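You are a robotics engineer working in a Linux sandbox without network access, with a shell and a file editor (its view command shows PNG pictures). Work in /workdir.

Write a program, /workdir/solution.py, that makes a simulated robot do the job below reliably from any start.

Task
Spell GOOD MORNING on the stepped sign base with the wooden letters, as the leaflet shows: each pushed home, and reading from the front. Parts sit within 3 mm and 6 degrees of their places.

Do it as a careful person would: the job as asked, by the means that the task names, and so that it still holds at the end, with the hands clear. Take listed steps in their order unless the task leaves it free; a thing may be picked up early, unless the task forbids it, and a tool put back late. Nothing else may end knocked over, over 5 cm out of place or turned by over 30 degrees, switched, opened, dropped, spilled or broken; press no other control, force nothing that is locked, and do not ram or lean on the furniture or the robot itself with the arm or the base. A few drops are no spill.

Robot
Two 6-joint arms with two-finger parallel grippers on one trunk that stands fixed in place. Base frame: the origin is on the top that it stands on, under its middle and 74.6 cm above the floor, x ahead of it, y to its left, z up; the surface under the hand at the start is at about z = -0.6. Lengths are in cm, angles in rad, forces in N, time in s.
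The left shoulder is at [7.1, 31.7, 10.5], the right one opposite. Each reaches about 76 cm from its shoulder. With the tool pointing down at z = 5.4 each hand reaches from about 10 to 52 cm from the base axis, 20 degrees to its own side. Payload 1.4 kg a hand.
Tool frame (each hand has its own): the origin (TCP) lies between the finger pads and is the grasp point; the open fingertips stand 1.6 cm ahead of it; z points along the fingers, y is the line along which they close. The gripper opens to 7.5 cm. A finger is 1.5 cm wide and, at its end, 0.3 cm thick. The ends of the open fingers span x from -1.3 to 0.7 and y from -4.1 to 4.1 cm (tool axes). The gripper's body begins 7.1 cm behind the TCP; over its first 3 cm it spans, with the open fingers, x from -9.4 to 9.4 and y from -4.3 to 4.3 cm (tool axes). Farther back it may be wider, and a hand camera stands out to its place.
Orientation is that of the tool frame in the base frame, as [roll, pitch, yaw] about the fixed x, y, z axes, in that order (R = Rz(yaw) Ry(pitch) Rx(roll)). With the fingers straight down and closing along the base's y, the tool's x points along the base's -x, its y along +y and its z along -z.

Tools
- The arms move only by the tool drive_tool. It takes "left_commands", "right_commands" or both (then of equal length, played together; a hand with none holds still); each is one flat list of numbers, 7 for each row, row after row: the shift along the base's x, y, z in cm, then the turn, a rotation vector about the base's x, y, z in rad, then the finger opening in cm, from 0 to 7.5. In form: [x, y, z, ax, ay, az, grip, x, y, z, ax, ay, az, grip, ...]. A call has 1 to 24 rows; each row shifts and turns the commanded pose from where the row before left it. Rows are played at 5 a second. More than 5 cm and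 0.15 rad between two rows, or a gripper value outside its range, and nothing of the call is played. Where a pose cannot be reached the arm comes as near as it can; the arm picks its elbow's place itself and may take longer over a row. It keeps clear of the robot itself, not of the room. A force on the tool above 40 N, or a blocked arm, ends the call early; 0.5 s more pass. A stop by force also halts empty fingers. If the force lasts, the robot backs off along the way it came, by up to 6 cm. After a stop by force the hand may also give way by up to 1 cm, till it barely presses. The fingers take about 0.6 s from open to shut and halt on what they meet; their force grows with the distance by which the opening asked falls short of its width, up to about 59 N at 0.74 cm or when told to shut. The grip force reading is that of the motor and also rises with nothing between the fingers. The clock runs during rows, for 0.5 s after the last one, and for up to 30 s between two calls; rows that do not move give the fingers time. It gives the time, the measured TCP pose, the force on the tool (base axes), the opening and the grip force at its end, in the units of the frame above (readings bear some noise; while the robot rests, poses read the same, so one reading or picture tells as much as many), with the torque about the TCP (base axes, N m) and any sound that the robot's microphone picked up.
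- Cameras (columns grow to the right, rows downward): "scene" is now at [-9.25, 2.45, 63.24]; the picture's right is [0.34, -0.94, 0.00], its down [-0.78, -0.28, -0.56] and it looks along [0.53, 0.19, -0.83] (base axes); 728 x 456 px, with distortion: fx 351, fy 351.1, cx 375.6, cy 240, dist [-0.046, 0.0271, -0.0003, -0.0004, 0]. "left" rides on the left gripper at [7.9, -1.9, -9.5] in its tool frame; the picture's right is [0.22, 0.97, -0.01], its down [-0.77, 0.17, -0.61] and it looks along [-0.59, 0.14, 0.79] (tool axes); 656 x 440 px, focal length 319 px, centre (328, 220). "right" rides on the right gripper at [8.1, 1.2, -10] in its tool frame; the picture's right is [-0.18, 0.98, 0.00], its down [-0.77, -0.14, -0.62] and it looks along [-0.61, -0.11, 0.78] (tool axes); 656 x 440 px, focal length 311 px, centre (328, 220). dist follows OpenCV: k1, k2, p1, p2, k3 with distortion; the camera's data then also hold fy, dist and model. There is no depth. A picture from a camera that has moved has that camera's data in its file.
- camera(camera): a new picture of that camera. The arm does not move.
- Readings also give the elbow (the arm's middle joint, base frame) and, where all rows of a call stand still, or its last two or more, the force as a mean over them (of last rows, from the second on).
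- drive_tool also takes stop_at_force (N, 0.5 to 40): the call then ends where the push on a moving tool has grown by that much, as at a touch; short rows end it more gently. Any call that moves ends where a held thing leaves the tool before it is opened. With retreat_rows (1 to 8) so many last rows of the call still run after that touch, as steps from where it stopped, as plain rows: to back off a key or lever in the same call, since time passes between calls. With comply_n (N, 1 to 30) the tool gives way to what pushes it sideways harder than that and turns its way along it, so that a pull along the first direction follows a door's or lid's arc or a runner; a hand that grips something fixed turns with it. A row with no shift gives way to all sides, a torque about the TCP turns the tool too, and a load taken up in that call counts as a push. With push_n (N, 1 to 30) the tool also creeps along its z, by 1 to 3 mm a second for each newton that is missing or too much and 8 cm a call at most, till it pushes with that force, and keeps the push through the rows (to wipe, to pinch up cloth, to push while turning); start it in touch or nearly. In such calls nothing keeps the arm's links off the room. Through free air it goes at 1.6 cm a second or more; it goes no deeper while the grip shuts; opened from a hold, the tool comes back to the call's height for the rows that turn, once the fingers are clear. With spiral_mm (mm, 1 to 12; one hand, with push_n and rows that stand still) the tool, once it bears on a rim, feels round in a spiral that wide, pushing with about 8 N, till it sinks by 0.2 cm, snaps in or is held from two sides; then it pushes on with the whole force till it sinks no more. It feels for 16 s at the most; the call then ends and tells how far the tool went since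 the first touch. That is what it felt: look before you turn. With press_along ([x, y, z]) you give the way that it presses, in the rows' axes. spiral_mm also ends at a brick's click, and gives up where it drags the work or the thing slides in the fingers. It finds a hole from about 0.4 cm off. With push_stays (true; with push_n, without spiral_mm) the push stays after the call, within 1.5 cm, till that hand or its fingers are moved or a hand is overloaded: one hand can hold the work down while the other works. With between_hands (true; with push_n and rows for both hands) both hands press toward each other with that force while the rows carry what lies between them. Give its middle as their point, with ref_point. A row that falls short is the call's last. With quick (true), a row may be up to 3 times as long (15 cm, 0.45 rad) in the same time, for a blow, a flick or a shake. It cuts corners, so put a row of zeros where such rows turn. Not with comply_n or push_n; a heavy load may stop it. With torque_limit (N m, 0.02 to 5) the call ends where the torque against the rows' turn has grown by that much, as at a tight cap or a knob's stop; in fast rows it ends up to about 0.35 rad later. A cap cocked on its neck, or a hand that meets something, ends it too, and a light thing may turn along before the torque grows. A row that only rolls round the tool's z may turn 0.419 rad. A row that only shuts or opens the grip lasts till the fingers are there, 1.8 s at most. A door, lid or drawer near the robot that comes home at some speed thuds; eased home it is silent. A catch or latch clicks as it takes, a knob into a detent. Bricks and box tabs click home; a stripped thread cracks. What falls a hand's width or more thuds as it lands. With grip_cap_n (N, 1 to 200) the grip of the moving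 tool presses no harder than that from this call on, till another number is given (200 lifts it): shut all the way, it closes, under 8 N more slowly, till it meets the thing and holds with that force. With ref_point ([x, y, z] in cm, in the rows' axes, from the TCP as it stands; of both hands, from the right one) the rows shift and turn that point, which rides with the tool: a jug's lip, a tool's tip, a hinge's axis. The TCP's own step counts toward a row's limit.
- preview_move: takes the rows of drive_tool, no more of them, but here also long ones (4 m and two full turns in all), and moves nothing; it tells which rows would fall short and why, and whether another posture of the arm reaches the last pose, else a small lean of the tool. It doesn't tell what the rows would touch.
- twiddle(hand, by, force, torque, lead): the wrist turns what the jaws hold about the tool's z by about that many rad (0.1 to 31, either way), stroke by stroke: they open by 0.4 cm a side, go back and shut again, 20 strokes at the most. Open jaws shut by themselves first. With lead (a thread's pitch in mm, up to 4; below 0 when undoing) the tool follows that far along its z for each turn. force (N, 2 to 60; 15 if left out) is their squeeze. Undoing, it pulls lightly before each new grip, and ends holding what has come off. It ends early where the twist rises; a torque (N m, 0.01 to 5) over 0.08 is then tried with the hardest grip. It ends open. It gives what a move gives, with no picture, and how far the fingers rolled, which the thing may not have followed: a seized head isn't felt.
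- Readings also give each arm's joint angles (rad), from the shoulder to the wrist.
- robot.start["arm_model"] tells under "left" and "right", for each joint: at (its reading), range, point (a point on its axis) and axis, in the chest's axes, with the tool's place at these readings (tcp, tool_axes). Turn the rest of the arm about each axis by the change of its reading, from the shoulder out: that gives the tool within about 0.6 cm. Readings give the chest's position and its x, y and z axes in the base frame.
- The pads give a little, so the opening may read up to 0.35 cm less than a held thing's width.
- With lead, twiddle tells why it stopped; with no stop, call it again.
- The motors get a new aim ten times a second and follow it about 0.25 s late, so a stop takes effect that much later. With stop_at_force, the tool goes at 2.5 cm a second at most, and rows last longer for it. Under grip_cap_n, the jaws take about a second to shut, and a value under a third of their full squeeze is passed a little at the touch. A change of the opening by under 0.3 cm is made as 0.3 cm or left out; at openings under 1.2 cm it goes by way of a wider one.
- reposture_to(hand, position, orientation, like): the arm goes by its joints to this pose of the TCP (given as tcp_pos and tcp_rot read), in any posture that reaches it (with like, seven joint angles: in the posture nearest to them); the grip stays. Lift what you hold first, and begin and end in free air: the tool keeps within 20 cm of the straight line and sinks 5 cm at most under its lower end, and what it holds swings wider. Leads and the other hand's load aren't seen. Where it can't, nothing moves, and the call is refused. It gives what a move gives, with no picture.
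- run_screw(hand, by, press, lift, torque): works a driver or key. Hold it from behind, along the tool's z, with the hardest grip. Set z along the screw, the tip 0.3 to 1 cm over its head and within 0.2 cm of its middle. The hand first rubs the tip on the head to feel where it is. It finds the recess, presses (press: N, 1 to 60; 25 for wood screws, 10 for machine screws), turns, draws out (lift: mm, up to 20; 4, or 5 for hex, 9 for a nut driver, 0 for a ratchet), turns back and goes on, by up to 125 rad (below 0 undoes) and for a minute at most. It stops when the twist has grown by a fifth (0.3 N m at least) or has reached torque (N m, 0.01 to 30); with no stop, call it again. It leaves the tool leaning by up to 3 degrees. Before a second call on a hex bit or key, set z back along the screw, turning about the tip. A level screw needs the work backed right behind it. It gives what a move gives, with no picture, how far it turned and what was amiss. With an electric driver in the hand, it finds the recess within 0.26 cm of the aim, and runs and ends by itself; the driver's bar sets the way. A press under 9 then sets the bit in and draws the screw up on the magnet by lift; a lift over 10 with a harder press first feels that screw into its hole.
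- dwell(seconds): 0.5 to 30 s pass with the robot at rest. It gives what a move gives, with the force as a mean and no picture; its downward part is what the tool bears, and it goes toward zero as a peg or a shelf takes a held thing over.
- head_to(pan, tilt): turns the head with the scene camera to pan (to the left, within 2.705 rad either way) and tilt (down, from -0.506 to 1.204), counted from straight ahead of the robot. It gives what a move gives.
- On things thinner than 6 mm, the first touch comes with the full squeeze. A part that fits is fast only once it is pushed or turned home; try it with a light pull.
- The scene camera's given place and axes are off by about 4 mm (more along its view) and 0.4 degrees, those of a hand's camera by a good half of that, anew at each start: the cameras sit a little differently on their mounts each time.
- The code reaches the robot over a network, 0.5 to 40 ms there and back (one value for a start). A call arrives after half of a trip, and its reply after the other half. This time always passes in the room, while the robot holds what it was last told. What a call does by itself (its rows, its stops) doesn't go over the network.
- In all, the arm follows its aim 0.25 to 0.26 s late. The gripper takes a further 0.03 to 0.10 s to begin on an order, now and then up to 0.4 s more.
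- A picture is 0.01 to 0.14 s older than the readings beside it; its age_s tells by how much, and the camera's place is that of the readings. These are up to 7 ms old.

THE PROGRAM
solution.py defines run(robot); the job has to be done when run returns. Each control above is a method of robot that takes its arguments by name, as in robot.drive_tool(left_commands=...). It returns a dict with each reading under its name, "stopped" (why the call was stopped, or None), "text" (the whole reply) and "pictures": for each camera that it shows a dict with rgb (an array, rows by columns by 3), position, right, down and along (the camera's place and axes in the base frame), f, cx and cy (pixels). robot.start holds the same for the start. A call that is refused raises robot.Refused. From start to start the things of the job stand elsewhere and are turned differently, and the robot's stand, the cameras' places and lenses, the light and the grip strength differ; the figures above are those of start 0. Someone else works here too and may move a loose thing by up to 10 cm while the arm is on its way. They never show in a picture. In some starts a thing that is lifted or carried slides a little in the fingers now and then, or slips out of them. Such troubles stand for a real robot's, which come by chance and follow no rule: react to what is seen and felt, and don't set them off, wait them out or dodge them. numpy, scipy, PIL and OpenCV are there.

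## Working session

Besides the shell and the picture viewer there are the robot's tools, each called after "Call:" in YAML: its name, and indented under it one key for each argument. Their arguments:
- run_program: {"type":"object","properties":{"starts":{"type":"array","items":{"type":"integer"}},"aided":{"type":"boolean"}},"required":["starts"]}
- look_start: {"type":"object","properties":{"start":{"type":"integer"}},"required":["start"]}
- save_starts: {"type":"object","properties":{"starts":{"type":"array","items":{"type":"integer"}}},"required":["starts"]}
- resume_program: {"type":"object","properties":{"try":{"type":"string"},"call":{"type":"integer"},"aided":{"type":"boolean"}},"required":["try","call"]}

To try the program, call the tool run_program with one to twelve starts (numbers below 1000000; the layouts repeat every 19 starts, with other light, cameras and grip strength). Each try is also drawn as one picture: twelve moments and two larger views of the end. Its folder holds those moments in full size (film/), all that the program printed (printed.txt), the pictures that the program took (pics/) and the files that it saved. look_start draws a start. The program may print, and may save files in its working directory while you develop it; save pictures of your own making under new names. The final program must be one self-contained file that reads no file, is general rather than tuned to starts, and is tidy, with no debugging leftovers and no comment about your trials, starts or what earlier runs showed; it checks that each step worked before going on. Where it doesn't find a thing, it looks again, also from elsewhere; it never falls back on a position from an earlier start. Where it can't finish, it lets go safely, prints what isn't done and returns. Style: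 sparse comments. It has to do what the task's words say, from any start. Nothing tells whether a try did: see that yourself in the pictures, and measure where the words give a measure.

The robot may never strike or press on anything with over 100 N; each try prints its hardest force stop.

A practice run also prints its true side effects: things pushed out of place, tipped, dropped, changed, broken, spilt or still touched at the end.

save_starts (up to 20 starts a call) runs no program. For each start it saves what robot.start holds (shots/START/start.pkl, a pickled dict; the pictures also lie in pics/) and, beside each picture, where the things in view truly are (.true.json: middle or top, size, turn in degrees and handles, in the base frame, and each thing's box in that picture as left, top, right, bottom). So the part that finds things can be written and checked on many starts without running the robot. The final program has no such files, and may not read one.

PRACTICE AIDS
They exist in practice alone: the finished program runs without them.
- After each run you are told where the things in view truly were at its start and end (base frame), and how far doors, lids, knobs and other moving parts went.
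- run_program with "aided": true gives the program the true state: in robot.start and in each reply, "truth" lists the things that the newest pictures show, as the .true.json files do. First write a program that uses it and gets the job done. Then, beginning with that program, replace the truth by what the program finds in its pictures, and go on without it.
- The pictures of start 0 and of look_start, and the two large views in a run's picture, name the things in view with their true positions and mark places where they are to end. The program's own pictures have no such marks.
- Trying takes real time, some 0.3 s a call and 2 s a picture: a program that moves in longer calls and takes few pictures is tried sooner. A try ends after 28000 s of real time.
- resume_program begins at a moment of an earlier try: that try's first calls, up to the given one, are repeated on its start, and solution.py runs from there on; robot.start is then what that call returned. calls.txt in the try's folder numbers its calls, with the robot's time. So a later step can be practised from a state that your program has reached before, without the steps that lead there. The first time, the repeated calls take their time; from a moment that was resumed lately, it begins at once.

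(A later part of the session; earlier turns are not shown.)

```bash
cd /workdir/dev; cat p6_plan.py
```

```text
# ---------------------------------------------------------------- the table and the ways across it

TEXT = 'GOOD' + 'MORNING'
ABOVE = 8.0  # a letter lifted this far clears its neighbours
WAISTS = {'D': (2.9, 3.57), 'G': (2.9, 3.95), 'I': (4.9, 1.98), 'M': (3.5, 4.33), 'N': (3.5, 3.66), 'O': (2.9, 3.9),
          'R': (3.9, 3.4)}  # height and width of the place where a letter can be taken by its sides

Grip = namedtuple('Grip', 'tool width opening cost')  # tool: its pose in the letter's frame
Carry = namedtuple('Carry', 'letter arm grip place')


class Stand:
    """The sign base or a letter block. `play` is the angle by which a letter can lean in its slots."""

    def __init__(self, solid, T, slots, boxes, play):
        self.solid, self.T, self.play = solid, T, play
        self.read = self.known = False  # whether its letters have been read from afar, and from close by
        self.slots = [shift(*np.multiply(slot, solid.scale)) for slot in slots]
        self.boxes = np.multiply(boxes, solid.scale)

    def seen_at(self, T):
        distance, angle = apart(self.T, T)
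        if distance > 0.4 or angle > 0.02:
            self.T = T

    def place(self, number, flipped=0):
        return Place(turn(z=np.pi * flipped), self, number)


class Place:
    """Where a letter rests: `seat` is its pose in a stand's slot or, with no stand, in the base frame."""

    def __init__(self, seat, stand=None, number=None):
        self.seat, self.stand, self.number = seat, stand, number
        self.flipped = int(seat[0, 0] < 0)

    @property
    def frame(self):
        return self.stand.T @ self.stand.slots[self.number] if self.stand else np.eye(4)

    @property
    def T(self):
        return self.frame @ self.seat

    @property
    def home(self):
        return bool(self.stand) and self.seat[2, 3] < 0.25 and self.seat[2, 2] > np.cos(0.08)

    @property
    def flat(self):
        return abs(self.seat[2, 1]) > 0.99

    @property
    def square(self):
        return self.frame @ turn(z=np.pi * self.flipped) if self.home else self.T


def grips_for(name, scale):
    """A letter is best gripped deep by its faces, over the tenon. One that has fallen is taken with the fingertips."""
    def hands(least, most):
        return [(turn(y=np.pi + tilt) @ turn(z=side), tilt)
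                for side in (0, np.pi) for tilt in np.arange(-20, 22) * 0.15 if least <= tilt < most]

    deep = shift(z={'M': 3.7, 'N': 4.1}.get(name, 4.3) * scale)
    grips = [Grip(deep @ hand, THICK * scale, THICK + 2, 1.5 * tilt ** 2) for hand, tilt in hands(-1.9, 1.9)]
    waist, girth = WAISTS.get(name, (0.2, WIDTH))
    for side in (1, -1):
        by_sides, by_ends = turn(z=side * np.pi / 2), turn(x=side * np.pi / 2)
        for point, across, width, tilts, cost in (
                ((0, 0, waist), by_sides, girth, (0, 1.9), 4),
                ((0, 0, 0.2), by_sides, WIDTH, (1.0, 2.8), 7),
                ((1.1 * (name in 'MN'), 0, MIDDLE[2]), by_ends, HEIGHT + TENON, (-0.7, 0.7), 6),
                ((side * (girth / 2 - 0.9), 0, waist - 0.3), turn(z=np.pi * (side < 0)), THICK, (0.7, 2.4), 5),
                ((0, 0, 1.3), turn(z=np.pi * (side < 0)), THICK, (2.0, 3.2), 5)):
            grips += [Grip(shift(*np.multiply(point, scale)) @ across @ hand @ shift(0.1, 0, -1.35), width * scale,
                           min(width * scale + 1, 7.5), cost) for hand, _ in hands(*tilts)]
    return grips


class Letter:
    def __init__(self, name, solid, place):
        self.name, self.solid, self.place = name, solid, place
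        self.grips, self.doubted = grips_for(name, solid.scale), False

    @property
    def shape(self):
        return self.name, 0 if self.name in SYMMETRIC else self.place.flipped

    def item(self, fresh):
        """The letter with the freedom that its place leaves it; a fresh one may stand too high."""
        if not self.place.stand:
            give = (0.5, 0.15, 0.5, 0.03, 0.1, 0.03) if self.place.flat else (0.5, 0.5, 0.5, 0.1, 0.1, 0.1)
            return Item(self.solid, self.place.T, give, shift(*MIDDLE))
        play = np.array([0.6, 0.6, 0, 0.03, 0.03, 0.4]) * self.place.stand.play
        return Item(self.solid, self.place.T, play + (0.02, 0.02, 0.2 if fresh else 0.02, 0.003, 0.003, 0.01))


def box_planes(T, lo, hi):
    normals = np.vstack([T[:3, :3].T, -T[:3, :3].T])
    return np.c_[normals, -normals @ T[:3, 3] - np.r_[hi, np.negative(lo)]]


def hand_balls(mount):
    """Balls that fill the shut hand: place in the tool frame, radius, and the share of the opening that they move."""
    balls = []
    for z, x0, x1, thick in ((1.45, -0.55, 0.3, 0.3), (0.2, -1.6, 0.3, 0.45), (-0.6, -2.1, 0.4, 0.5),
                             (-1.4, -2.6, 0.5, 0.6), (-2.2, -3.0, 0.4, 0.9), (-3.1, -3.4, 0.4, 1.2),
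                             (-4.8, -5.0, 0.3, 1.8), (-7.2, -8.3, 0.2, 2.4)):
        balls += [(x, side * thick, z, thick / 2, side) for x in np.linspace(x0, x1, 4) for side in (0.5, -0.5)]
    balls += [(x, y, -8.6, 2.2, 0) for x in (-8, -5.4, -2.8, -0.2) for y in (-2.9, 0, 2.9)]
    balls += [(-4.4, 0, z, 3.9, 0) for z in (-12, -15, -18, -21)]
    eye = apply(mount, (0, 0, -1))
    return np.array(balls + [(*eye, 2.9, 0), (*(eye + (0, 0, -14)) / 2, 2.5, 0)])


def cramped(arm, postures):
    """How far the hand reaches into the room that the robot keeps round the arm's own foot."""
    tools, balls, foot = arm.chain.links(postures)[0], hand_balls(arm.mount), arm.chain.points[0, :2]
    points = balls[:, :3] @ tools[:, :3, :3].transpose(0, 2, 1) + tools[:, None, :3, 3]
    distance = np.linalg.norm(points - np.clip(points, (*foot, 0), (*foot, 10)), axis=2) - balls[:, 3]
    return np.maximum(7 - distance.min(1), 0)


class Table:
    """What stands on the table, as last seen."""

    def __init__(self, scale, height, sign, leaflet):
        self.scale, self.height, self.leaflet = scale, height, leaflet
        self.solids = {name: letter_solid(name, scale) for name in GLYPHS}
        self.sign = Stand(sign_solid(scale), sign, SIGN_SLOTS,
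                          [((-19.5, -4.7, 0), (19.5, 5, 2.6)), ((-11.5, 1.4, 0), (11.5, 5, 7))], 0.025)
        self.blocks, self.letters = [], []
        self.setbacks = []  # the arm and the tool pose of each step that failed

    @property
    def stands(self):
        return [self.sign, *self.blocks]

    def add_block(self, T):
        if all(apart(block.T, T)[0] > 15 for block in self.blocks):
            self.blocks.append(Stand(block_solid(self.scale), T, BLOCK_SLOTS, [((-8.8, -11, 0), (8.8, 11, 2))], 0.14))

    def items(self, stand=None):
        """The letters in one stand, or all that are not in a hand."""
        return [Item(letter.solid, letter.place.T) for letter in self.letters
                if letter.place and stand in (None, letter.place.stand)]

    def open_slots(self):
        letters = self.letters_in(self.sign)
        return [number for number, name in enumerate(TEXT)
                if number not in letters or letters[number].shape != (name, 0) or not letters[number].place.home]

    def lacking(self):
        names = [letter.name for letter in self.letters]
        return [name for name in sorted(set(TEXT)) if names.count(name) < TEXT.count(name)]

    def letters_in(self, stand):
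        return {letter.place.number: letter for letter in self.letters if letter.place and letter.place.stand is stand}

    def fill(self, stand, number, shape):
        """Notes which of SHAPES stands in a slot."""
        (name, flipped), known = shape, self.letters_in(stand).get(number)
        if not known or known.shape != shape:
            self.letters = [letter for letter in self.letters if letter is not known]
            if name:
                self.letters.append(Letter(name, self.solids[name], stand.place(number, flipped)))

    def free_places(self, name):
        """Slots in which a letter can be set down for a while. In the sign these are slots of other letters."""
        return [stand.place(number, flipped) for stand in self.stands for number in range(len(stand.slots))
                if number not in self.letters_in(stand) and not (stand is self.sign and TEXT[number] == name)
                for flipped in (0, 1)]

    def clear_places(self, arm, letter):
        """Places on the bare table where a letter can be laid flat, and others where it is let go to tip over."""
        spots, planes, chosen = grid(14, 46, -52, 52, self.height, 2), self.obstacles(arm, letter)[:, 1:], []
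        room = (planes[..., :3] @ spots.T + planes[..., 3:]).max(0).min(0)
        for spot in spots[np.argsort(-room)[:(room > 5.5).sum()]]:
            if all(np.linalg.norm(spot - other) > 11 for other in chosen):
                chosen.append(spot)
        body = letter_body(letter.name) * self.scale

        def places(rests, count):
            rests = [rest @ inv(shift(*MIDDLE)) for rest in rests]
            return [Place(shift(*spot) @ turn(z=yaw) @ shift(z=-apply(rest, body)[:, 2].min()) @ rest)
                    for spot in chosen for rest in rests for yaw in np.arange(count) * 2 * np.pi / count]

        return (places([turn(x=side * np.pi / 2) for side in (1, -1)], 8),
                places([turn(x=0.7) @ turn(y=quarter * np.pi / 2) for quarter in range(4)], 4))

    def settled(self, T, eye):
        """A loose letter's pose; one that lies flat is moved along the line of sight onto what bears it."""
        middle, up, level = apply(T, MIDDLE), T[:3, 1] * np.sign(T[2, 1]), 0
        for stand in self.stands:
            at = apply(inv(stand.T), middle)[:2]
            level = max([level] + [hi[2] for lo, hi in stand.boxes if (lo[:2] < at).all() and (at < hi[:2]).all()])
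        rise = self.height + level + THICK / 2 * self.scale - middle[2]
        if up[2] < np.cos(0.12) or abs(rise) > 1.5:
            return T
        middle += (middle - eye) * rise / (middle - eye)[2]
        return pose(rot(np.cross(up, (0, 0, 1))) @ T[:3, :3], middle) @ inv(shift(*MIDDLE))

    def obstacles(self, arm, without=None, filled=0):
        """Six planes for each thing that the arm has to keep clear of, with the sign's first slots taken as filled."""
        found = [box_planes(np.eye(4), (-200, -200, -50), (200, 200, self.height - 0.4))]
        found += [box_planes(stand.T, lo, hi) for stand in self.stands for lo, hi in stand.boxes]
        lo, hi = np.array([(-WIDTH / 2, -THICK / 2, -TENON), (WIDTH / 2, THICK / 2, HEIGHT)]) * self.scale
        places = [letter.place for letter in self.letters if letter.place and letter is not without]
        places += [self.sign.place(number) for number in range(filled) if number not in self.letters_in(self.sign)]
        found += [box_planes(place.T, lo, hi) for place in places]
        found.append(box_planes(np.eye(4), (-4, -3.5, 0), (5, 3.5, 70)))
        found.append(box_planes(np.eye(4), (0, -35, 0), (11, 35, 3.5)))
        found.append(box_planes(shift(*arm.chain.points[0] * (1, -1, 0)), (-9, -8, 0), (8, 8, 22)))
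        if self.leaflet is not None:
            planes = box_planes(self.leaflet, (-21.5, -10, 0), (21.5, 10, 27))
            normal = self.leaflet[:3, :3] @ unit(np.array([0, -26.5, 9.6 + LEAFLET_RIDGE]))
            planes[4] = np.r_[normal, -normal @ apply(self.leaflet, (0, -10.6, 0))]
            found.append(planes)
        return np.array(found, np.float32).transpose(1, 0, 2)

    def clearance(self, arm, postures, opening, planes, hold=None):
        """For each posture, how near the arm (and a letter held at `hold`) comes to anything."""
        tools, joints, _ = arm.chain.links(postures)
        tools, balls = nudged(tools, arm.error(postures)), hand_balls(arm.mount)
        if hold is not None:
            points = [*itertools.product((-1.7, 0, 1.7), [0], (0.4, 2, 3.5, 5)), (-0.6, 0, -0.9), (0.6, 0, -0.9)]
            balls = np.vstack([balls, [(*point, 0.7, 0) for point in apply(hold, np.multiply(points, self.scale))]])
        points = balls[:, :3] + np.reshape(opening, (-1, 1, 1)) * balls[:, 4:] * (0, 1, 0)
        points = points @ tools[:, :3, :3].transpose(0, 2, 1) + tools[:, None, :3, 3]
        points = np.concatenate([points, np.linspace(joints[:, 2], joints[:, 3], 6, axis=1), joints[:, 4:5]], 1)
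        outside = (planes[..., :3] @ points.reshape(-1, 3).T.astype(np.float32) + planes[..., 3:]).max(0).min(0)
        return (outside.reshape(len(tools), -1) - np.r_[balls[:, 3], np.full(7, 4.5)]).min(1)

    def grip_costs(self, arm, letter, place, filled=0):
        """How awkward it is to take or leave the letter at a place with each grip; inf where it can't be done."""
        if place is None:
            return np.where([grip is arm.grasp for grip in letter.grips], 0, np.inf)
        tools, width, opening, cost = (np.array(part) for part in zip(*letter.grips))
        tools, costs = place.square @ tools, np.full(len(tools), np.inf)
        gaze = -(tools @ arm.mount)[:, 2, 2]
        near = (tools[:, 2, 2] < -0.3) & (arm.chain.inverse(tools)[1] > -0.35)
        if near.any():
            q, spare, lean = arm.postures([shift(z=z) @ tools[near] for z in (0, TENON + 0.4, 4.5, ABOVE)])
            planes = self.obstacles(arm, letter, filled)
            clear = self.clearance(arm, q, np.tile(opening[near], 4), planes).reshape(4, -1).min(0)
            clear = np.minimum(clear, self.clearance(arm, q[:near.sum()], width[near], planes))
            spare, lean = spare.reshape(4, -1), lean.reshape(4, -1)[1] / (place.stand.play if place.stand else 0.1)
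            awkward = 2 * np.exp(-np.maximum(spare[:2].min(0), 0) / 0.06) + 3 * np.exp(-np.abs(clear) / 0.4) + 2 * lean
            awkward += 20 * (clear < 0.2) + 3 * cramped(arm, q[:near.sum()]) + 16 * np.maximum(0.35 - gaze[near], 0)
            costs[near] = np.where((spare.min(0) > 0.015) & (clear > 0) & (lean < 1), awkward, np.inf)
        for failed_arm, failed in self.setbacks:
            costs += 6 * (failed_arm is arm) * (np.abs(tools - failed) < (0.25, 0.25, 0.25, 1.5)).all((1, 2))
        return costs + cost

    def route(self, arms, letter, goal=-1, now=0):
        """The cheapest carries that bring a letter into slot `goal` of the sign, while slot `now` is the next to fill.

        Free slots serve to turn the letter round or to pass it to the other hand, and it waits for its turn in a block.
        One that has fallen may first be turned on the table. With no goal it goes into a block, or else onto the table.
        """
        free, flat, tipped = self.free_places(letter.name), [], []
        if not (letter.place and letter.place.stand):
            flat, tipped = self.clear_places(arms[0], letter)
        goals = [self.sign.place(goal, flipped) for flipped in range(1 + (letter.name in SYMMETRIC))]
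        if goal < 0:
            goals = [place for place in free if place.stand is not self.sign] + tipped + flat * (not letter.place)
        for stops in ([], free + flat):
            places = [letter.place, *stops, *goals]
            in_sign = np.array([place.number if place and place.stand is self.sign else -1 for place in places])
            early = (0 <= in_sign) & (in_sign < goal) & (goal > now)
            costs = np.array([np.concatenate([self.grip_costs(arm, letter, place, 0 if soon else goal) for arm in arms])
                              for place, soon in zip(places, early)])
            steps = np.array([(row + costs).min(1) for row in costs]) + 3 + 2 * early + (in_sign >= 0)
            steps[:, -len(goals):] += [30 * (not place.stand) for place in goals]
            steps[early, -len(goals):] = np.inf
            total, before = dijkstra(steps, indices=0, return_predecessors=True)
            end = len(places) - len(goals) + total[-len(goals):].argmin()
            if total[end] < 8:
                break
        way, at = [], end
        while before[at] >= 0:
            arm, grip = divmod((costs[before[at]] + costs[at]).argmin(), len(letter.grips))
            way.insert(0, Carry(letter, arms[arm], letter.grips[grip], places[at]))
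            at = before[at]
        return total[end], way

    def path(self, arm, goal):
        """Postures that lead the arm, with what it holds, clear of everything to the posture `goal`."""
        begin, planes = arm.chain.inverse(arm.command)[0][0], self.obstacles(arm)

        def lifted(q):
            return [q + part * (np.r_[q[0], FOLDED[1:5], q[5]] - q) + raised * np.array([0, -1, 0.2, 0, 0, 0])
                    for part, raised in ((0, 0), (0.15, 0.06), (0.3, 0.15), (0.6, 0.15), (1, 0), (1, 0.2))]

        ways = [np.array([begin, a, b, goal]) for a, b in itertools.product(lifted(begin), lifted(goal))]
        best = -np.inf, None
        for way in sorted(ways, key=lambda way: np.abs(np.diff(way, axis=0)).max(1).sum()):
            fine = np.vstack([np.linspace(a, b, int(np.abs(b - a).max() / 0.04) + 2) for a, b in zip(way, way[1:])])
            clear = self.clearance(arm, fine, max(arm.grip, arm.opening), planes, arm.hold)
            wanted = np.minimum(clear[0] - 0.2 + 5 * np.abs(fine - begin)[:, :3].max(1),
                                clear[-1] - 0.2 + 5 * np.abs(fine - goal)[:, :3].max(1))
            margin = (clear - np.minimum(wanted, 2.5)).min()
            if margin > best[0]:
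                best = margin, way[1:]
            if margin > 0:
                break
        note('path margin', best[0])
        if best[0] < -1.2:
            raise Trouble(f'the {arm.side} arm has no clear way')
        return best[1]

    def viewpoint(self, arms, targets, used):
        """The arm and posture from which a hand's camera best sees the faces of letters at the poses `targets`."""
        corners = np.array([apply(T, list(itertools.product((-2.6, 2.6), (-0.9, 0.9), (0, HEIGHT)))) for T in targets])
        middle, normals, found = corners.mean((0, 1)), np.array(targets)[:, :3, 1], []
        lying = abs(normals[0, 2]) > 0.5
        slants, face_on = ((0.1, 0.3, 0.5, 0.7), 1.0) if lying else ((0.55, 0.7, 0.85), 0.7)
        aims = np.array([shift(*middle) @ turn(z=yaw) @ turn(y=np.pi - slant) @ shift(z=-distance) @ turn(y=aside)
                         for yaw, slant, distance, aside in itertools.product(
                             np.arange(0, 6.2, np.pi / 12), slants, (22, 26, 30, 34), (0.35, 0.5, 0.6))])
        for arm in arms:
            tools = aims @ shift(*-arm.mount[:3, 3])
            q, spare, lean = arm.postures(tools)
            clear = self.clearance(arm, q, 7.5, self.obstacles(arm), arm.hold)
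            usable = (spare > 0.015) & (lean < 0.02) & (clear > 3.5)
            for posture, tool in zip(q[usable], tools[usable]):
                eye, rays = arm.mount[:3, 3], apply(inv(tool), corners) - arm.mount[:3, 3]
                at_fingers = eye + rays * eye[0] / np.maximum(-rays[..., :1], 1e-3)
                shown = (at_fingers[..., 2] > 2) | (np.abs(at_fingers[..., 1]) < 3)
                shown &= arm.lens.inside(arm.lens.project(rays @ arm.mount[:3, :3]), 20)
                sight = rays.mean(1) @ tool[:3, :3].T
                size = np.minimum(np.abs((unit(sight) * normals).sum(1)), face_on) / np.linalg.norm(sight, axis=1)
                if all(np.abs(posture - other).max() > 0.3 for other in used):
                    found.append((np.sqrt(size) @ shown.all(1), arm, posture))
        return max(found, key=lambda f: f[0], default=(0, None, None))[1:]
```

```bash
cd /workdir/dev; cat p7_job.py
```

```text
# ---------------------------------------------------------------- the job

HEAD_POSES = [(0.0, 1.0), (0.6, 1.0), (-0.6, 1.0), (0.0, 0.75), (0.0, 1.2)]
PROBES = [(0, 0), (0, 0), (0.17, 0), (-0.17, 0), (0.34, 0), (-0.34, 0), (0, 0.15), (0, -0.15), (0.5, 0), (-0.5, 0)]
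OVERHEAD = 15.0  # the hands come and go at this height over the table, above all that stands on it


def clamped(hold, grip):
    """A letter's pose in the tool frame, once the fingers have squared and centred it."""
    axis, middle = hold[:3, :3] @ grip.tool[:3, 1], grip.tool[:3, 3]
    hold = nudged(hold, np.r_[0, 0, 0, np.cross(axis, (0, 1, 0))][None])[0]
    return shift(y=-apply(hold, middle)[1]) @ hold


def grounded(view, item, height):
    """A fitted pose, moved along the line of sight onto the table."""
    eye = view.camera[:3, 3]
    ray = item.T[:3, 3] - eye
    return pose(rot((0, 0, yaw_of(item.T))), eye + ray * (height - eye[2]) / ray[2])


def first_sight(view):
    """The table with the sign base, the leaflet and the blocks, from one of the head's pictures."""
    scale, height, eye = 0.96, -0.6, view.camera[2, 3]
    for sign in find_sign(view, scale, height):
        blocks, leaflet = find_blocks(view, scale, height, sign.T), find_leaflet(view, height)
        height += 0.6 * np.clip(leaflet.T[2, 3] - 0.5 - height, -0.8, 0.8)
        scale *= (eye - height) / (eye - np.mean([item.T[2, 3] for item in (sign, sign, *blocks)]))
        table = Table(scale, height, grounded(view, sign, height), leaflet.T)
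        for block in blocks:
            table.add_block(grounded(view, block, height))
        return table


class Job:
    def __init__(self, robot):
        self.robot, self.table = robot, None
        self.arms = [Arm(robot, side) for side in ('left', 'right')]
        self.rechecked = set()  # stands that a hand saw well off their place, and that the head has checked since

    # ------------------------------------------------------------ looking

    def scenes(self, turned=False):
        """Pictures from the head: as it stands, then turned to other sides."""
        for head in [None, *HEAD_POSES][turned:]:
            if head:
                self.robot.head_to(pan=head[0], tilt=head[1])
            yield View(self.robot.camera(camera='scene')['pictures']['scene'])

    def find_stands(self):
        """Finds the sign base and the letter blocks; returns for each a picture that shows it."""
        views = {}
        for count, view in enumerate(self.scenes()):
            table = self.table = self.table or first_sight(view)
            if not table:
                continue
            for item in find_blocks(view, table.scale, table.height, table.sign.T) if len(table.blocks) < 2 else ():
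                table.add_block(grounded(view, item, table.height))
            for stand in [stand for stand in table.stands if stand not in views]:
                items = [*table.items(stand), Item(stand.solid, stand.T)]
                found = find_again(view, items, 12 + 2 * count) if stand.read else []
                note('scene', [round(float(i.match), 2) for i in found])
                if found and found[0].match > 0.55:
                    stand.seen_at(grounded(view, found[0], table.height))
                elif stand.read:
                    continue
                views[stand] = view
            if len(views) >= 3:
                break
        if not self.table:
            raise Trouble('the sign base is not to be seen')
        note('scale', table.scale, 'height', table.height, [unstep(s.T)[[0, 1, 5]] for s in self.table.stands])
        return views

    def read_letters(self, views):
        """Reads the slots, first roughly from the head's pictures, then from close by till every one is clear."""
        table, costs, used, seen = self.table, {}, [], set()

        def read(view, camera, stand, weight, covers=()):
            slots = [stand.T @ slot for slot in stand.slots]
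            found = read_slots(view, camera, Item(stand.solid, stand.T), slots, table.solids, covers)
            for number, cost in found.items():
                costs[stand, number] = costs.get((stand, number), 0) + weight * cost
                table.fill(stand, number, SHAPES[costs[stand, number].argmin()])
            return {(stand, number) for number in found}

        def unclear(stand, number):
            slot, letter = (stand, number), table.letters_in(stand).get(number)
            return (slot not in costs or letter and letter.doubted
                    or np.diff(np.sort(costs[slot]))[0] < (0.06 if slot in seen else 0.15))

        for stand in table.stands:
            letters = table.letters_in(stand)
            for number in range(len(stand.slots) * stand.known):
                shape = letters[number].shape if number in letters else SHAPES[EMPTY]
                costs[stand, number] = np.array([0.2 * (other != shape) for other in SHAPES])
            if stand in views:
                read(views[stand], views[stand].camera, stand, 0.3)
                stand.read = True
        for stand in table.stands:
            for _ in range(4):
                targets = [stand.T @ slot for number, slot in enumerate(stand.slots) if unclear(stand, number)]
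                arm = targets and self.face(targets, used)
                if not arm:
                    break
                seen |= read(*self.look(arm, stand), stand, 1.0, arm.covers())
                note_read(stand, costs)
            stand.known = True

    def face(self, targets, used):
        """Brings a hand's camera before letters at these poses, from a side not used yet; returns the arm, if any."""
        arm, posture = self.table.viewpoint(self.arms, targets, used)
        if arm:
            used.append(posture)
            arm.grip = 0 if arm.letter else 7.5
            self.travel(arm, posture)
        return arm

    def find_fallen(self):
        """Seeks the letters that are in no slot: where the head sees something, then where it can't see."""
        table, used = self.table, []
        view = next(self.scenes(turned=True))
        known = table.items() + [Item(leaflet_solid(), table.leaflet)]
        spots = unexplained(view, view.camera, known, table.height)[1][:3] * 2
        spots += [*apply(table.sign.T, [(-8, 9, 2), (8, 9, 2)]), *(apply(stand.T, (0, 0, 2)) for stand in table.stands)]
        for spot in spots:
            around = [shift(*spot + by) @ turn(x=np.pi / 2) @ inv(shift(*MIDDLE)) for by in grid(-2, 2, -2, 2, 0, 2)]
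            fits = self.inspect(around, used) if table.lacking() else []
            if fits and not fits[0][1].place.flat:
                fits += self.inspect([fits[0][1].place.T], used)
            if fits:
                table.letters.append(max(fits, key=lambda fit: fit[0])[1])

    def inspect(self, targets, used):
        """A close look for a lacking letter near these poses; lists the one found, with how well it was seen."""
        table, arm = self.table, self.face(targets, used)
        if not arm:
            return []
        view, camera = self.look(arm)
        hidden, spots = unexplained(view, camera, table.items() + arm.covers(), table.height)
        middle = apply(np.mean(targets, 0), MIDDLE)
        note('spot', middle, spots[:2])
        for spot in [spot for spot in spots if np.linalg.norm(spot - middle) < (14 if len(targets) > 1 else 6)][:2]:
            others = [item for item in table.items() if np.linalg.norm(item.T[:3, 3] - spot) < 10]
            others += [Item(stand.solid, stand.T) for stand in table.stands] + arm.covers()
            match, T, name = max(((*find_loose(view, camera, name, table.solids[name], spot, hidden, others), name)
                                  for name in table.lacking()), key=lambda fit: fit[0])
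            letter = Letter(name, table.solids[name], Place(table.settled(T, camera[:3, 3])))
            note_loose(view, camera, letter, T, match, others)
            if match > 0.62:
                return [(match + 0.3 * abs(T[:3, 1] @ unit(spot - camera[:3, 3])), letter)]
        return []

    def look(self, arm, stand=None, fresh=None):
        """Finds from the hand's camera where the hand is against a stand or, with none, against what is near.

        `fresh` is a letter that has just been taken or left.
        """
        table, view, expected = self.table, arm.view(), arm.tool @ arm.mount
        near = stand or min(table.stands, key=lambda other: apart(other.T, expected @ shift(z=20))[0])
        letters = [letter for letter in table.letters if letter.place and letter.place.stand in (near, None)]
        items = [*(letter.item(letter is fresh) for letter in letters), Item(near.solid, near.T),
                 *arm.covers(arm.letter is fresh)]
        camera, match = view.locate(items, expected, arm.doubt())
        in_view = sum(item.seen for item in items if not item.rides)
        note_look(arm, view, items, camera, match)
        surprise = apart(arm.tool, camera @ inv(arm.mount))[0] if arm.sights else 1.0
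        suspect = surprise > 2.0 or match < (0.6 if surprise > 0.6 else 0.52)
        if not suspect:
            self.rechecked.discard(stand)
        elif not stand or in_view < 50:
            return view, expected
        if match < 0.45 or suspect and stand not in self.rechecked:
            kind = Trouble if stand in self.rechecked else Changed
            self.rechecked.add(stand)
            raise kind('a stand does not seem to be where it was')
        arm.learn(camera @ inv(arm.mount))
        for letter, item in zip(letters, items):
            if item.match > 0.55 and item.seen > 40:
                letter.place.seat, letter.doubted = step(unstep(inv(letter.place.frame) @ item.T)), False
            elif item.match < (0.55 if letter is fresh else 0.3 * (item.seen > 80)):
                letter.doubted = True
                note('doubted', letter.name, item.match, item.seen)
            if letter is fresh or not letter.place.stand: note('fresh', item.match, item.seen, *[unstep(item.T)] * (not letter.place.stand))
        if arm.letter:
            held = items[-1]
            if held.match < 0.58 and held.seen > 30 and arm.letter is not fresh:
                slid = find_held(view, camera, held, items[-2:-1], arm.mount)
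                note('SLID?', held.match, slid.match, unstep(arm.mount @ slid.T @ inv(arm.hold)))
                held = slid if slid.match > max(0.47, held.match + 0.13) else held
            arm.hold = step(unstep(arm.mount @ held.T))
        return view, camera

    # ------------------------------------------------------------ moving letters

    def travel(self, arm, posture):
        for other in self.arms:
            if other is not arm:
                self.park(other)
        arm.follow(self.table.path(arm, posture))

    def park(self, arm):
        if np.abs(arm.q - PARKED).max() > 0.2:
            arm.follow(self.table.path(arm, PARKED))

    def way_up(self, arm, tool, start=0.5):
        """Postures straight above a tool pose, up to where the hand and what it holds are overhead."""
        lowest = min(tool[2, 3], (tool @ arm.hold)[2, 3]) if arm.letter else tool[2, 3]
        top = max(self.table.height + OVERHEAD - lowest, ABOVE if arm.letter else 6)
        return arm.over(tool, np.linspace(start, top, 8))

    def way_down(self, arm, place, height):
        return self.way_up(arm, place.square @ (inv(arm.hold) if arm.letter else arm.grasp.tool), height)[::-1]

    def come_down(self, arm, place, height):
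        """Brings the hand over a place, looks, and lowers it to that height above the place."""
        self.travel(arm, self.way_down(arm, place, height)[0])
        sights = len(arm.sights)
        self.look(arm, place.stand)
        if len(arm.sights) == sights:
            self.lower(arm, place, ABOVE - 1)
            self.look(arm, place.stand)
        self.lower(arm, place, height)

    def lower(self, arm, place, height):
        way = self.way_down(arm, place, height)
        arm.follow([*way[:-1][arm.chain.links(way)[0][:-1, 2, 3] < arm.read[2, 3] + 1], way[-1]])

    def check(self, arm, letter):
        letter.doubted = not letter.place.stand
        self.look(arm, letter.place.stand)
        if letter.doubted:
            raise Trouble(f'the {letter.name} is not where it was seen')

    def pick(self, arm, letter, grip):
        place, arm.grip, arm.grasp = letter.place, grip.opening, grip
        self.come_down(arm, place, 0 if place.stand else 3)
        if not place.stand:
            self.check(arm, letter)
            self.lower(arm, place, 0)
        self.check(arm, letter)
        tool = place.square @ grip.tool
        for _ in range(5):
            off = unstep(inv(arm.chain.forward(arm.over(tool, [0]))) @ arm.read)
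            note('pick off', off)
            if (np.abs(off) < (0.3, 0.13, 0.4, 0.025, 0.05, 0.04)).all():
                break
            arm.steer(tool, 0.8)
        arm.set_grip(0)
        note('closed', arm.opening)
        if abs(arm.opening - grip.width + 0.1) > 0.4:
            letter.doubted = True
            arm.set_grip(grip.opening)
            raise Trouble(f'the fingers did not get hold of the {letter.name}')
        arm.letter, arm.hold, letter.place = letter, clamped(inv(arm.tool) @ place.T, grip), None
        self.look(arm, place.stand, letter)
        note('hold', unstep(grip.tool @ arm.hold))
        arm.follow(self.way_up(arm, tool))

    def offset(self, arm, place):
        """Where the end of the held letter's tenon is against its seat in a place."""
        return unstep(inv(place.T @ shift(z=-TENON)) @ arm.tool @ arm.hold @ shift(z=-TENON))

    def put(self, arm, place):
        self.come_down(arm, place, TENON + 0.8)
        if place.stand:
            self.insert(arm, place)
        else:
            arm.touch_down()
        opening, letter = arm.grasp.opening, arm.part_with()
        letter.place, letter.doubted = place, not place.stand
        arm.set_grip(opening)
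        arm.follow(self.way_up(arm, arm.tool))
        self.look(arm, place.stand, letter)
        note('seat', unstep(inv(place.frame @ turn(z=np.pi * place.flipped)) @ place.T))
        if place.stand and (letter.doubted or not place.home):
            raise Trouble(f'the {letter.name} does not sit in its slot')
        if letter.doubted or not (place.stand or place.flat):
            raise Changed(f'the {letter.name} has to be found anew on the table')

    def insert(self, arm, place):
        for aside in PROBES:
            self.look(arm, place.stand)
            if self.enter(arm, place, aside) and self.push_home(arm, place):
                return
            arm.nudge(np.array([0, 0, arm.lag + TENON + 1.0 - self.offset(arm, place)[2], 0, 0, 0]))
        raise Trouble(f'the {arm.letter.name} does not go into the slot')

    def enter(self, arm, place, aside):
        """Lowers the tenon step by step, steering it over the slot; False if it comes down on the rim."""
        tenon, unloaded, on_rim = TENON * self.table.scale, arm.lag, 0
        for count in range(16):
            off = self.offset(arm, place)
            note('enter', off, 'lag', arm.lag, aside)
            on_rim += arm.lag > unloaded + 0.9
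            if off[2] < tenon - 0.55 or on_rim > 2:
                break
            astray = np.abs(off[:2] - aside).max() > 0.11 and tenon + 0.1 < off[2] < tenon + 0.55 and count < 6
            sink = 0.05 if astray else np.clip(unloaded + 1.4 - arm.lag, 0, 0.45)
            arm.steer(place.T @ shift(*aside, off[2] - sink) @ inv(arm.hold), 0.8)
        return off[2] < tenon - 0.3

    def push_home(self, arm, place):
        """Pushes down, harder while the foot is not down, and takes the load off again."""
        for lag in (1.5, 3.0, 4.5):
            arm.press(lag + np.clip(self.offset(arm, place)[2], 0, 1))
            off = self.offset(arm, place)
            note('pushed', off, arm.force)
            if not 0.2 < off[2] < TENON - 0.5:
                break
        arm.press(0.2)
        if off[2] > 0.1:
            self.look(arm, place.stand)
        note('unloaded', self.offset(arm, place))
        return self.offset(arm, place)[2] < 0.45

    def withdraw(self):
        for arm in self.arms:
            if np.abs(arm.q - PARKED).max() > 0.2 and arm.tool[2, 3] < self.table.height + OVERHEAD:
                arm.follow(self.way_up(arm, arm.tool))
            self.park(arm)

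    # ------------------------------------------------------------ the order of work

    def choose(self):
        """Gives each open slot the letter that is easiest to bring there."""
        table, slots, chosen = self.table, self.table.open_slots(), {}
        done = [letter for number, letter in table.letters_in(table.sign).items() if number not in slots]
        for name in sorted({TEXT[slot] for slot in slots}):
            goals = [slot for slot in slots if TEXT[slot] == name]
            letters = [letter for letter in table.letters if letter.name == name and letter not in done]
            costs = [[min(table.route(self.arms, letter, goal, slots[0])[0], 1000) for letter in letters]
                     for goal in goals]
            note('choose', name, np.array(costs).ravel())
            for row, column in zip(*linear_sum_assignment(costs)):
                chosen[goals[row]] = letters[column]
        return chosen

    def carries(self):
        """The carries that fill the open slots in their order."""
        table, chosen = self.table, self.choose()
        unsure = sorted(chosen, reverse=True)
        for arm in self.arms:
            if arm.letter and arm.letter is not chosen.get(min(chosen, default=None)):
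                yield from table.route(self.arms, arm.letter)[1]
        for now, letter in sorted(chosen.items()):
            in_the_way = table.letters_in(table.sign).get(now, letter)
            if in_the_way is not letter:
                for other in [letter] * (not letter.place) + [in_the_way]:
                    yield from table.route(self.arms, other)[1]
            # Later letters that have to change hands do so first, while the sign has free slots for it.
            for goal in [goal for goal in unsure if goal > now and letter.place]:
                way = table.route(self.arms, chosen[goal], goal, now)[1]
                early = [count for count, carry in enumerate(way)
                         if carry.place.stand is table.sign and carry.place.number < goal]
                yield from way[:early[-1] + 2] if early else ()
                if way:
                    unsure.remove(goal)
            cost, way = table.route(self.arms, letter, now, now)
            if cost > 60 and not (letter.place and letter.place.stand):
                way = table.route(self.arms, letter)[1] or way
            yield from way
            if way and not (letter.place.stand is table.sign and letter.place.number == now):
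                return

    def carry(self, letter, arm, grip, place):
        note('CARRY', letter.name, arm.side, 'w %.1f' % grip.width, 'axis', grip.tool[:3, 2], 'from', letter.place and letter.place.stand and (self.table.stands.index(letter.place.stand), letter.place.number), 'to', place.stand and (self.table.stands.index(place.stand), place.number, place.flipped))
        try:
            if letter.place:
                self.pick(arm, letter, grip)
            self.put(arm, place)
        except Trouble as trouble:
            if not isinstance(trouble, Changed):
                self.table.setbacks.append((arm, (letter.place or place).square @ grip.tool))
            raise

    def work(self):
        """Looks the table over and does what is left to do; False if there is nothing that can be done."""
        if self.table:
            self.withdraw()
        else:
            for arm in self.arms:
                arm.follow([np.r_[arm.q[0], FOLDED[1:]], np.r_[-1.5, FOLDED[1:]], PARKED])
                arm.calibrate()
        views, held = self.find_stands(), [arm.letter for arm in self.arms]
        self.table.letters = [letter for letter in self.table.letters
                              if letter in held or letter.place and letter.place.stand]
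        self.read_letters(views)
        if self.table.lacking():
            self.find_fallen()
        worked = False
        for carry in self.carries():
            self.carry(*carry)
            worked = True
        return worked

    def let_go(self):
        """Sets down what the hands hold, in a block or else on the table, and takes them clear."""
        self.withdraw()
        for arm in self.arms:
            if arm.letter:
                for carry in self.table.route(self.arms, arm.letter)[1][:1]:
                    self.carry(*carry)
        self.withdraw()


def run(robot):
    job = Job(robot)
    for task, rounds in ((job.work, 14), (job.let_go, 8)):
        for _ in range(rounds):
            try:
                if not task():
                    break
            except (Trouble, robot.Refused) as trouble:
                print(trouble)
                note('TROUBLE', trouble)
    slots = job.table.open_slots() if job.table else range(len(TEXT))
    if slots:
        print('Not done: the sign lacks', ', '.join(f'the {TEXT[slot]} in slot {slot + 1}' for slot in slots))
```

```bash
cd /workdir; ls runs | tail -8; grep -v "^\[[0-9]*\] \(enter\|pick off\|path\|  look\|pushed\|unloaded\|choose\|closed\|hold\|seat\|fresh\)" runs/016_start24/notes.txt | cut -c1-200 | head -120
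```

```text
014_start68
015_start20
015_start22
015_start24
016_start20
016_start24
016_start26
016_start27
[7] scene []
[7] scene []
[7] scene []
[7] scale 0.985 height -0.943 [array([35.955,  3.613, -1.622]), array([ 36.572, -30.518,  -1.363]), array([33.777, 34.239, -1.578])]
[10] read ORDVI.GM. [0.02 0.22 0.15 0.46 0.41 0.95 0.06 0.23 0.99]
[12] read ORDVI.GM. [0.2  0.45 0.15 0.91 0.82 0.95 0.16 0.5  1.74]
[16] read gAOOE.n.N [0.12 0.4  0.02 0.13 0.19 0.91 0.17 0.95 0.17]
[18] read gAOOE.n.N [0.21 0.77 0.16 0.19 0.36 0.91 0.17 0.95 0.17]
[18] CARRY G left w 1.4 axis [ 0.296  0.    -0.955] from (2, 0) to (0, 0, 0)
[28] DROP G from [39.73  24.537 18.499]
[30] TROUBLE the G has slipped out of the fingers
[33] scene [0.91]
[33] scene [0.73]
[33] scene [0.76]
[33] scale 0.985 height -0.943 [array([35.955,  3.613, -1.622]), array([ 36.572, -30.518,  -1.363]), array([33.777, 34.239, -1.578])]
[38] spot [32.664 23.856  1.057] [array([32.736, 23.831,  1.057]), array([54.746, 15.605,  1.057])]
[38] LOOSE G 0.800 middle [32.766 23.794  1.289] normal [0.046 0.868 0.494] up [-0.991  0.102 -0.088]
[40] spot [32.736 23.797  1.287] [array([32.554, 23.711,  1.057])]
[40] LOOSE G 0.770 middle [32.593 23.716  1.219] normal [0.036 0.867 0.498] up [-0.991  0.096 -0.095]
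[40] CARRY O left w 1.4 axis [-0.296  0.    -0.955] from (2, 3) to (0, 1, 1)
[50] DROP O from [35.854 31.755 18.706]
[52] TROUBLE the O has slipped out of the fingers
[55] scene [0.9]
[55] scene [0.74]
[55] scene [0.78]
[55] scale 0.985 height -0.943 [array([35.955,  3.613, -1.622]), array([ 36.572, -30.518,  -1.363]), array([33.777, 34.239, -1.578])]
[60] spot [32.653 23.853  1.057] [array([29.326, 28.814,  1.057]), array([32.732, 23.822,  1.057])]
[60] LOOSE O 0.487 middle [29.92  28.335  3.098] normal [ 0.893 -0.449  0.002] up [-0.448 -0.89   0.085]
[60] LOOSE G 0.657 middle [32.748 23.787  1.231] normal [0.047 0.866 0.498] up [-0.991  0.102 -0.084]
[62] spot [32.719 23.79   1.228] [array([30.954, 25.252,  1.057]), array([57.692,  9.007,  1.057])]
[62] LOOSE G 0.646 middle [32.634 23.823  1.348] normal [0.032 0.869 0.494] up [-0.991  0.09  -0.094]
[64] spot [30.853 28.692  1.057] [array([30.786, 27.857,  1.057]), array([58.87 , 13.836,  1.057])]
[64] LOOSE O 0.760 middle [29.733 28.204  3.049] normal [-0.881  0.473 -0.009] up [-0.47  -0.878 -0.087]
[66] spot [29.719 28.178  3.047] [array([33.594, 28.434,  1.057]), array([64.645,  8.888,  1.057])]
[66] LOOSE O 0.602 middle [30.864 28.023  2.199] normal [-0.882  0.47  -0.041] up [-0.466 -0.882 -0.073]
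[66] LOOSE O 0.716 middle [29.609 28.224  3.177] normal [-0.878  0.478 -0.022] up [-0.474 -0.876 -0.092]
[66] CARRY O left w 1.4 axis [-0.682  0.    -0.732] from None to (0, 9, 1)
[76] DROP O from [28.999 25.428 14.888]
[78] TROUBLE the O has slipped out of the fingers
[81] scene [0.9]
[81] scene [0.74]
[81] scene [0.75]
[81] scale 0.985 height -0.943 [array([35.955,  3.613, -1.622]), array([ 36.572, -30.518,  -1.363]), array([33.777, 34.239, -1.578])]
[86] spot [30.038 23.952  1.057] [array([30.466, 23.897,  1.057])]
[86] LOOSE G 0.397 middle [29.439 23.878  0.906] normal [-0.446  0.51   0.735] up [-0.878 -0.092 -0.469]
[89] spot [30.038 23.952  1.057] [array([29.704, 23.557,  1.057]), array([58.741, 12.432,  1.057])]
[89] LOOSE O 0.746 middle [28.79  23.613  1.934] normal [-0.691  0.443  0.571] up [-0.707 -0.247 -0.663]
[91] spot [28.769 23.605  1.915] [array([29.926, 23.443,  1.057]), array([63.966, 12.33 ,  1.057])]
[91] LOOSE O 0.680 middle [28.75  23.612  1.921] normal [ 0.7   -0.443 -0.56 ] up [-0.698 -0.254 -0.67 ]
[93] spot [45.355 11.138  1.057] [array([51.017, 16.065,  1.057]), array([60.872,  0.501,  1.057])]
[93] LOOSE G 0.435 middle [52.841 18.26   1.938] normal [-0.761  0.594  0.262] up [ 0.594  0.8   -0.089]
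[93] LOOSE G 0.293 middle [53.164  4.773  1.066] normal [0.957 0.06  0.282] up [-0.251 -0.311  0.917]
[98] spot [44.53  -4.841  1.057] []
[100] spot [35.955  3.613  1.057] [array([55.257,  6.968,  1.057]), array([55.184,  4.599,  1.057])]
[103] spot [ 36.572 -30.518   1.057] []
[108] spot [33.777 34.239  1.057] [array([33.929, 24.079,  1.057])]
[108] LOOSE G 0.631 middle [32.436 23.978  1.162] normal [-0.375  0.927  0.023] up [-0.924 -0.371 -0.091]
[110] spot [32.408 23.967  1.159] [array([33.583, 23.929,  1.057])]
[110] LOOSE G 0.718 middle [32.426 23.969  1.314] normal [-0.354  0.933 -0.06 ] up [-0.93  -0.358 -0.082]
[110] CARRY O left w 6.7 axis [-0.435 -0.9   -0.   ] from None to None
[116] TROUBLE the O is not where it was seen
[120] scene [0.9]
[120] scene [0.75]
[120] scene [0.77]
[120] scale 0.985 height -0.943 [array([35.955,  3.613, -1.622]), array([ 36.572, -30.518,  -1.363]), array([33.777, 34.239, -1.578])]
[125] spot [30.663 24.052  1.057] [array([31.024, 24.013,  1.057])]
[125] LOOSE O 0.401 middle [30.266 23.955  0.998] normal [-0.483  0.549  0.682] up [-0.847 -0.096 -0.522]
[128] spot [30.663 24.052  1.057] [array([30.251, 23.676,  1.057]), array([58.58 , 12.402,  1.057])]
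[128] LOOSE O 0.763 middle [29.582 23.815  1.797] normal [-0.642  0.588  0.492] up [-0.744 -0.325 -0.584]
[130] spot [29.56  23.805  1.78 ] [array([32.289, 23.153,  1.057])]
[130] LOOSE O 0.537 middle [32.666 23.845  1.094] normal [-0.383  0.923 -0.033] up [-0.919 -0.385 -0.089]
[132] spot [45.355 11.138  1.057] [array([50.998, 16.092,  1.057]), array([60.673,  0.568,  1.057])]
[132] LOOSE G 0.364 middle [51.712 18.9    1.784] normal [ 0.061 -0.088 -0.994] up [-0.203 -0.976  0.073]
[132] LOOSE G 0.285 middle [53.221  5.537  0.469] normal [-0.96  -0.063 -0.273] up [ 0.279 -0.123 -0.952]
[137] spot [44.53  -4.841  1.057] []
[139] spot [35.955  3.613  1.057] [array([56.166,  5.983,  1.057]), array([55.982,  3.682,  1.057])]
[142] spot [ 36.572 -30.518   1.057] []
[147] spot [33.777 34.239  1.057] [array([34.656, 24.175,  1.057])]
[147] LOOSE G 0.645 middle [32.613 23.954  1.145] normal [-0.396  0.918  0.017] up [-0.915 -0.393 -0.091]
[149] spot [32.586 23.942  1.142] [array([34.976, 24.251,  1.057]), array([61.415,  7.944,  1.057])]
[149] LOOSE G 0.696 middle [32.599 23.974  1.176] normal [-0.388  0.921 -0.007] up [-0.915 -0.387 -0.117]
[149] CARRY O left w 6.7 axis [-0.435 -0.9   -0.   ] from None to None
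[155] TROUBLE the O is not where it was seen
[159] scene [0.91]
[159] scene [0.74]
[159] scene [0.77]
[159] scale 0.985 height -0.943 [array([35.955,  3.613, -1.622]), array([ 36.572, -30.518,  -1.363]), array([33.777, 34.239, -1.578])]
[164] spot [31.05  24.07   1.057] [array([31.351, 24.041,  1.057])]
[164] LOOSE O 0.405 middle [30.637 23.898  1.584] normal [-0.542  0.51   0.668] up [-0.819 -0.144 -0.555]
[167] spot [31.05  24.07   1.057] [array([30.632, 23.689,  1.057]), array([58.45 , 12.411,  1.057])]
[167] LOOSE O 0.726 middle [29.994 23.846  1.794] normal [ 0.683 -0.573 -0.454] up [-0.709 -0.37  -0.6  ]
[169] spot [29.973 23.835  1.776] [array([30.505, 23.634,  1.057])]
[169] LOOSE O 0.755 middle [29.893 23.826  1.953] normal [ 0.682 -0.578 -0.448] up [-0.707 -0.367 -0.604]
[172] spot [45.355 11.138  1.057] [array([51.036, 16.14 ,  1.057]), array([60.685,  0.61 ,  1.057])]
[172] LOOSE G 0.432 middle [51.827 18.4    1.664] normal [ 0.946 -0.249 -0.21 ] up [0.268 0.961 0.072]
[172] LOOSE G 0.302 middle [52.686  5.871  2.311] normal [0.957 0.054 0.285] up [-0.231  0.738  0.635]
[177] spot [44.53  -4.841  1.057] []
[179] spot [35.955  3.613  1.057] [array([56.165,  5.994,  1.057]), array([55.946,  3.692,  1.057])]
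[182] spot [ 36.572 -30.518   1.057] []
[187] spot [33.777 34.239  1.057] [array([35.152, 24.122,  1.057])]
[187] LOOSE G 0.609 middle [32.824 23.97   1.283] normal [ 0.346 -0.929  0.129] up [-0.924 -0.362 -0.125]
[187] CARRY O left w 6.7 axis [ 0.435  0.9   -0.   ] from None to None
[193] TROUBLE the O is not where it was seen
[197] scene [0.91]
[197] scene [0.74]
[197] scene [0.76]
[197] scale 0.985 height -0.943 [array([35.955,  3.613, -1.622]), array([ 36.572, -30.518,  -1.363]), array([33.777, 34.239, -1.578])]
[202] spot [31.51  23.676  1.057] [array([31.711, 23.777,  1.057])]
[202] LOOSE O 0.762 middle [30.688 23.287  2.031] normal [-0.6   -0.326  0.731] up [-0.606 -0.411 -0.681]
[204] spot [30.67  23.275  2.011] [array([31.24 , 23.472,  1.057]), array([61.841, 15.167,  1.057])]
[204] LOOSE O 0.721 middle [30.592 23.22   2.021] normal [ 0.563  0.337 -0.754] up [-0.626 -0.422 -0.656]
[206] spot [31.51  23.676  1.057] [array([58.376, 12.482,  1.057]), array([58.695, 15.226,  1.057])]
[206] LOOSE G 0.620 middle [34.234 23.711 -0.764] normal [ 0.34  -0.939 -0.054] up [-0.808 -0.262 -0.528]
[208] spot [45.355 11.138  1.057] [array([51.011, 16.141,  1.057]), array([60.643,  0.582,  1.057])]
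[208] LOOSE G 0.419 middle [51.616 18.37   2.07 ] normal [ 0.964 -0.203 -0.174] up [0.215 0.975 0.053]
[208] LOOSE G 0.280 middle [52.734  5.201  1.207] normal [ 0.954 -0.152  0.259] up [-0.26   0.012  0.966]
[213] spot [44.53  -4.841  1.057] []
[215] spot [35.955  3.613  1.057] [array([56.207,  6.   ,  1.057]), array([56.019,  3.685,  1.057])]
[218] spot [ 36.572 -30.518   1.057] []
[223] spot [33.777 34.239  1.057] [array([35.043, 24.392,  1.057])]
```

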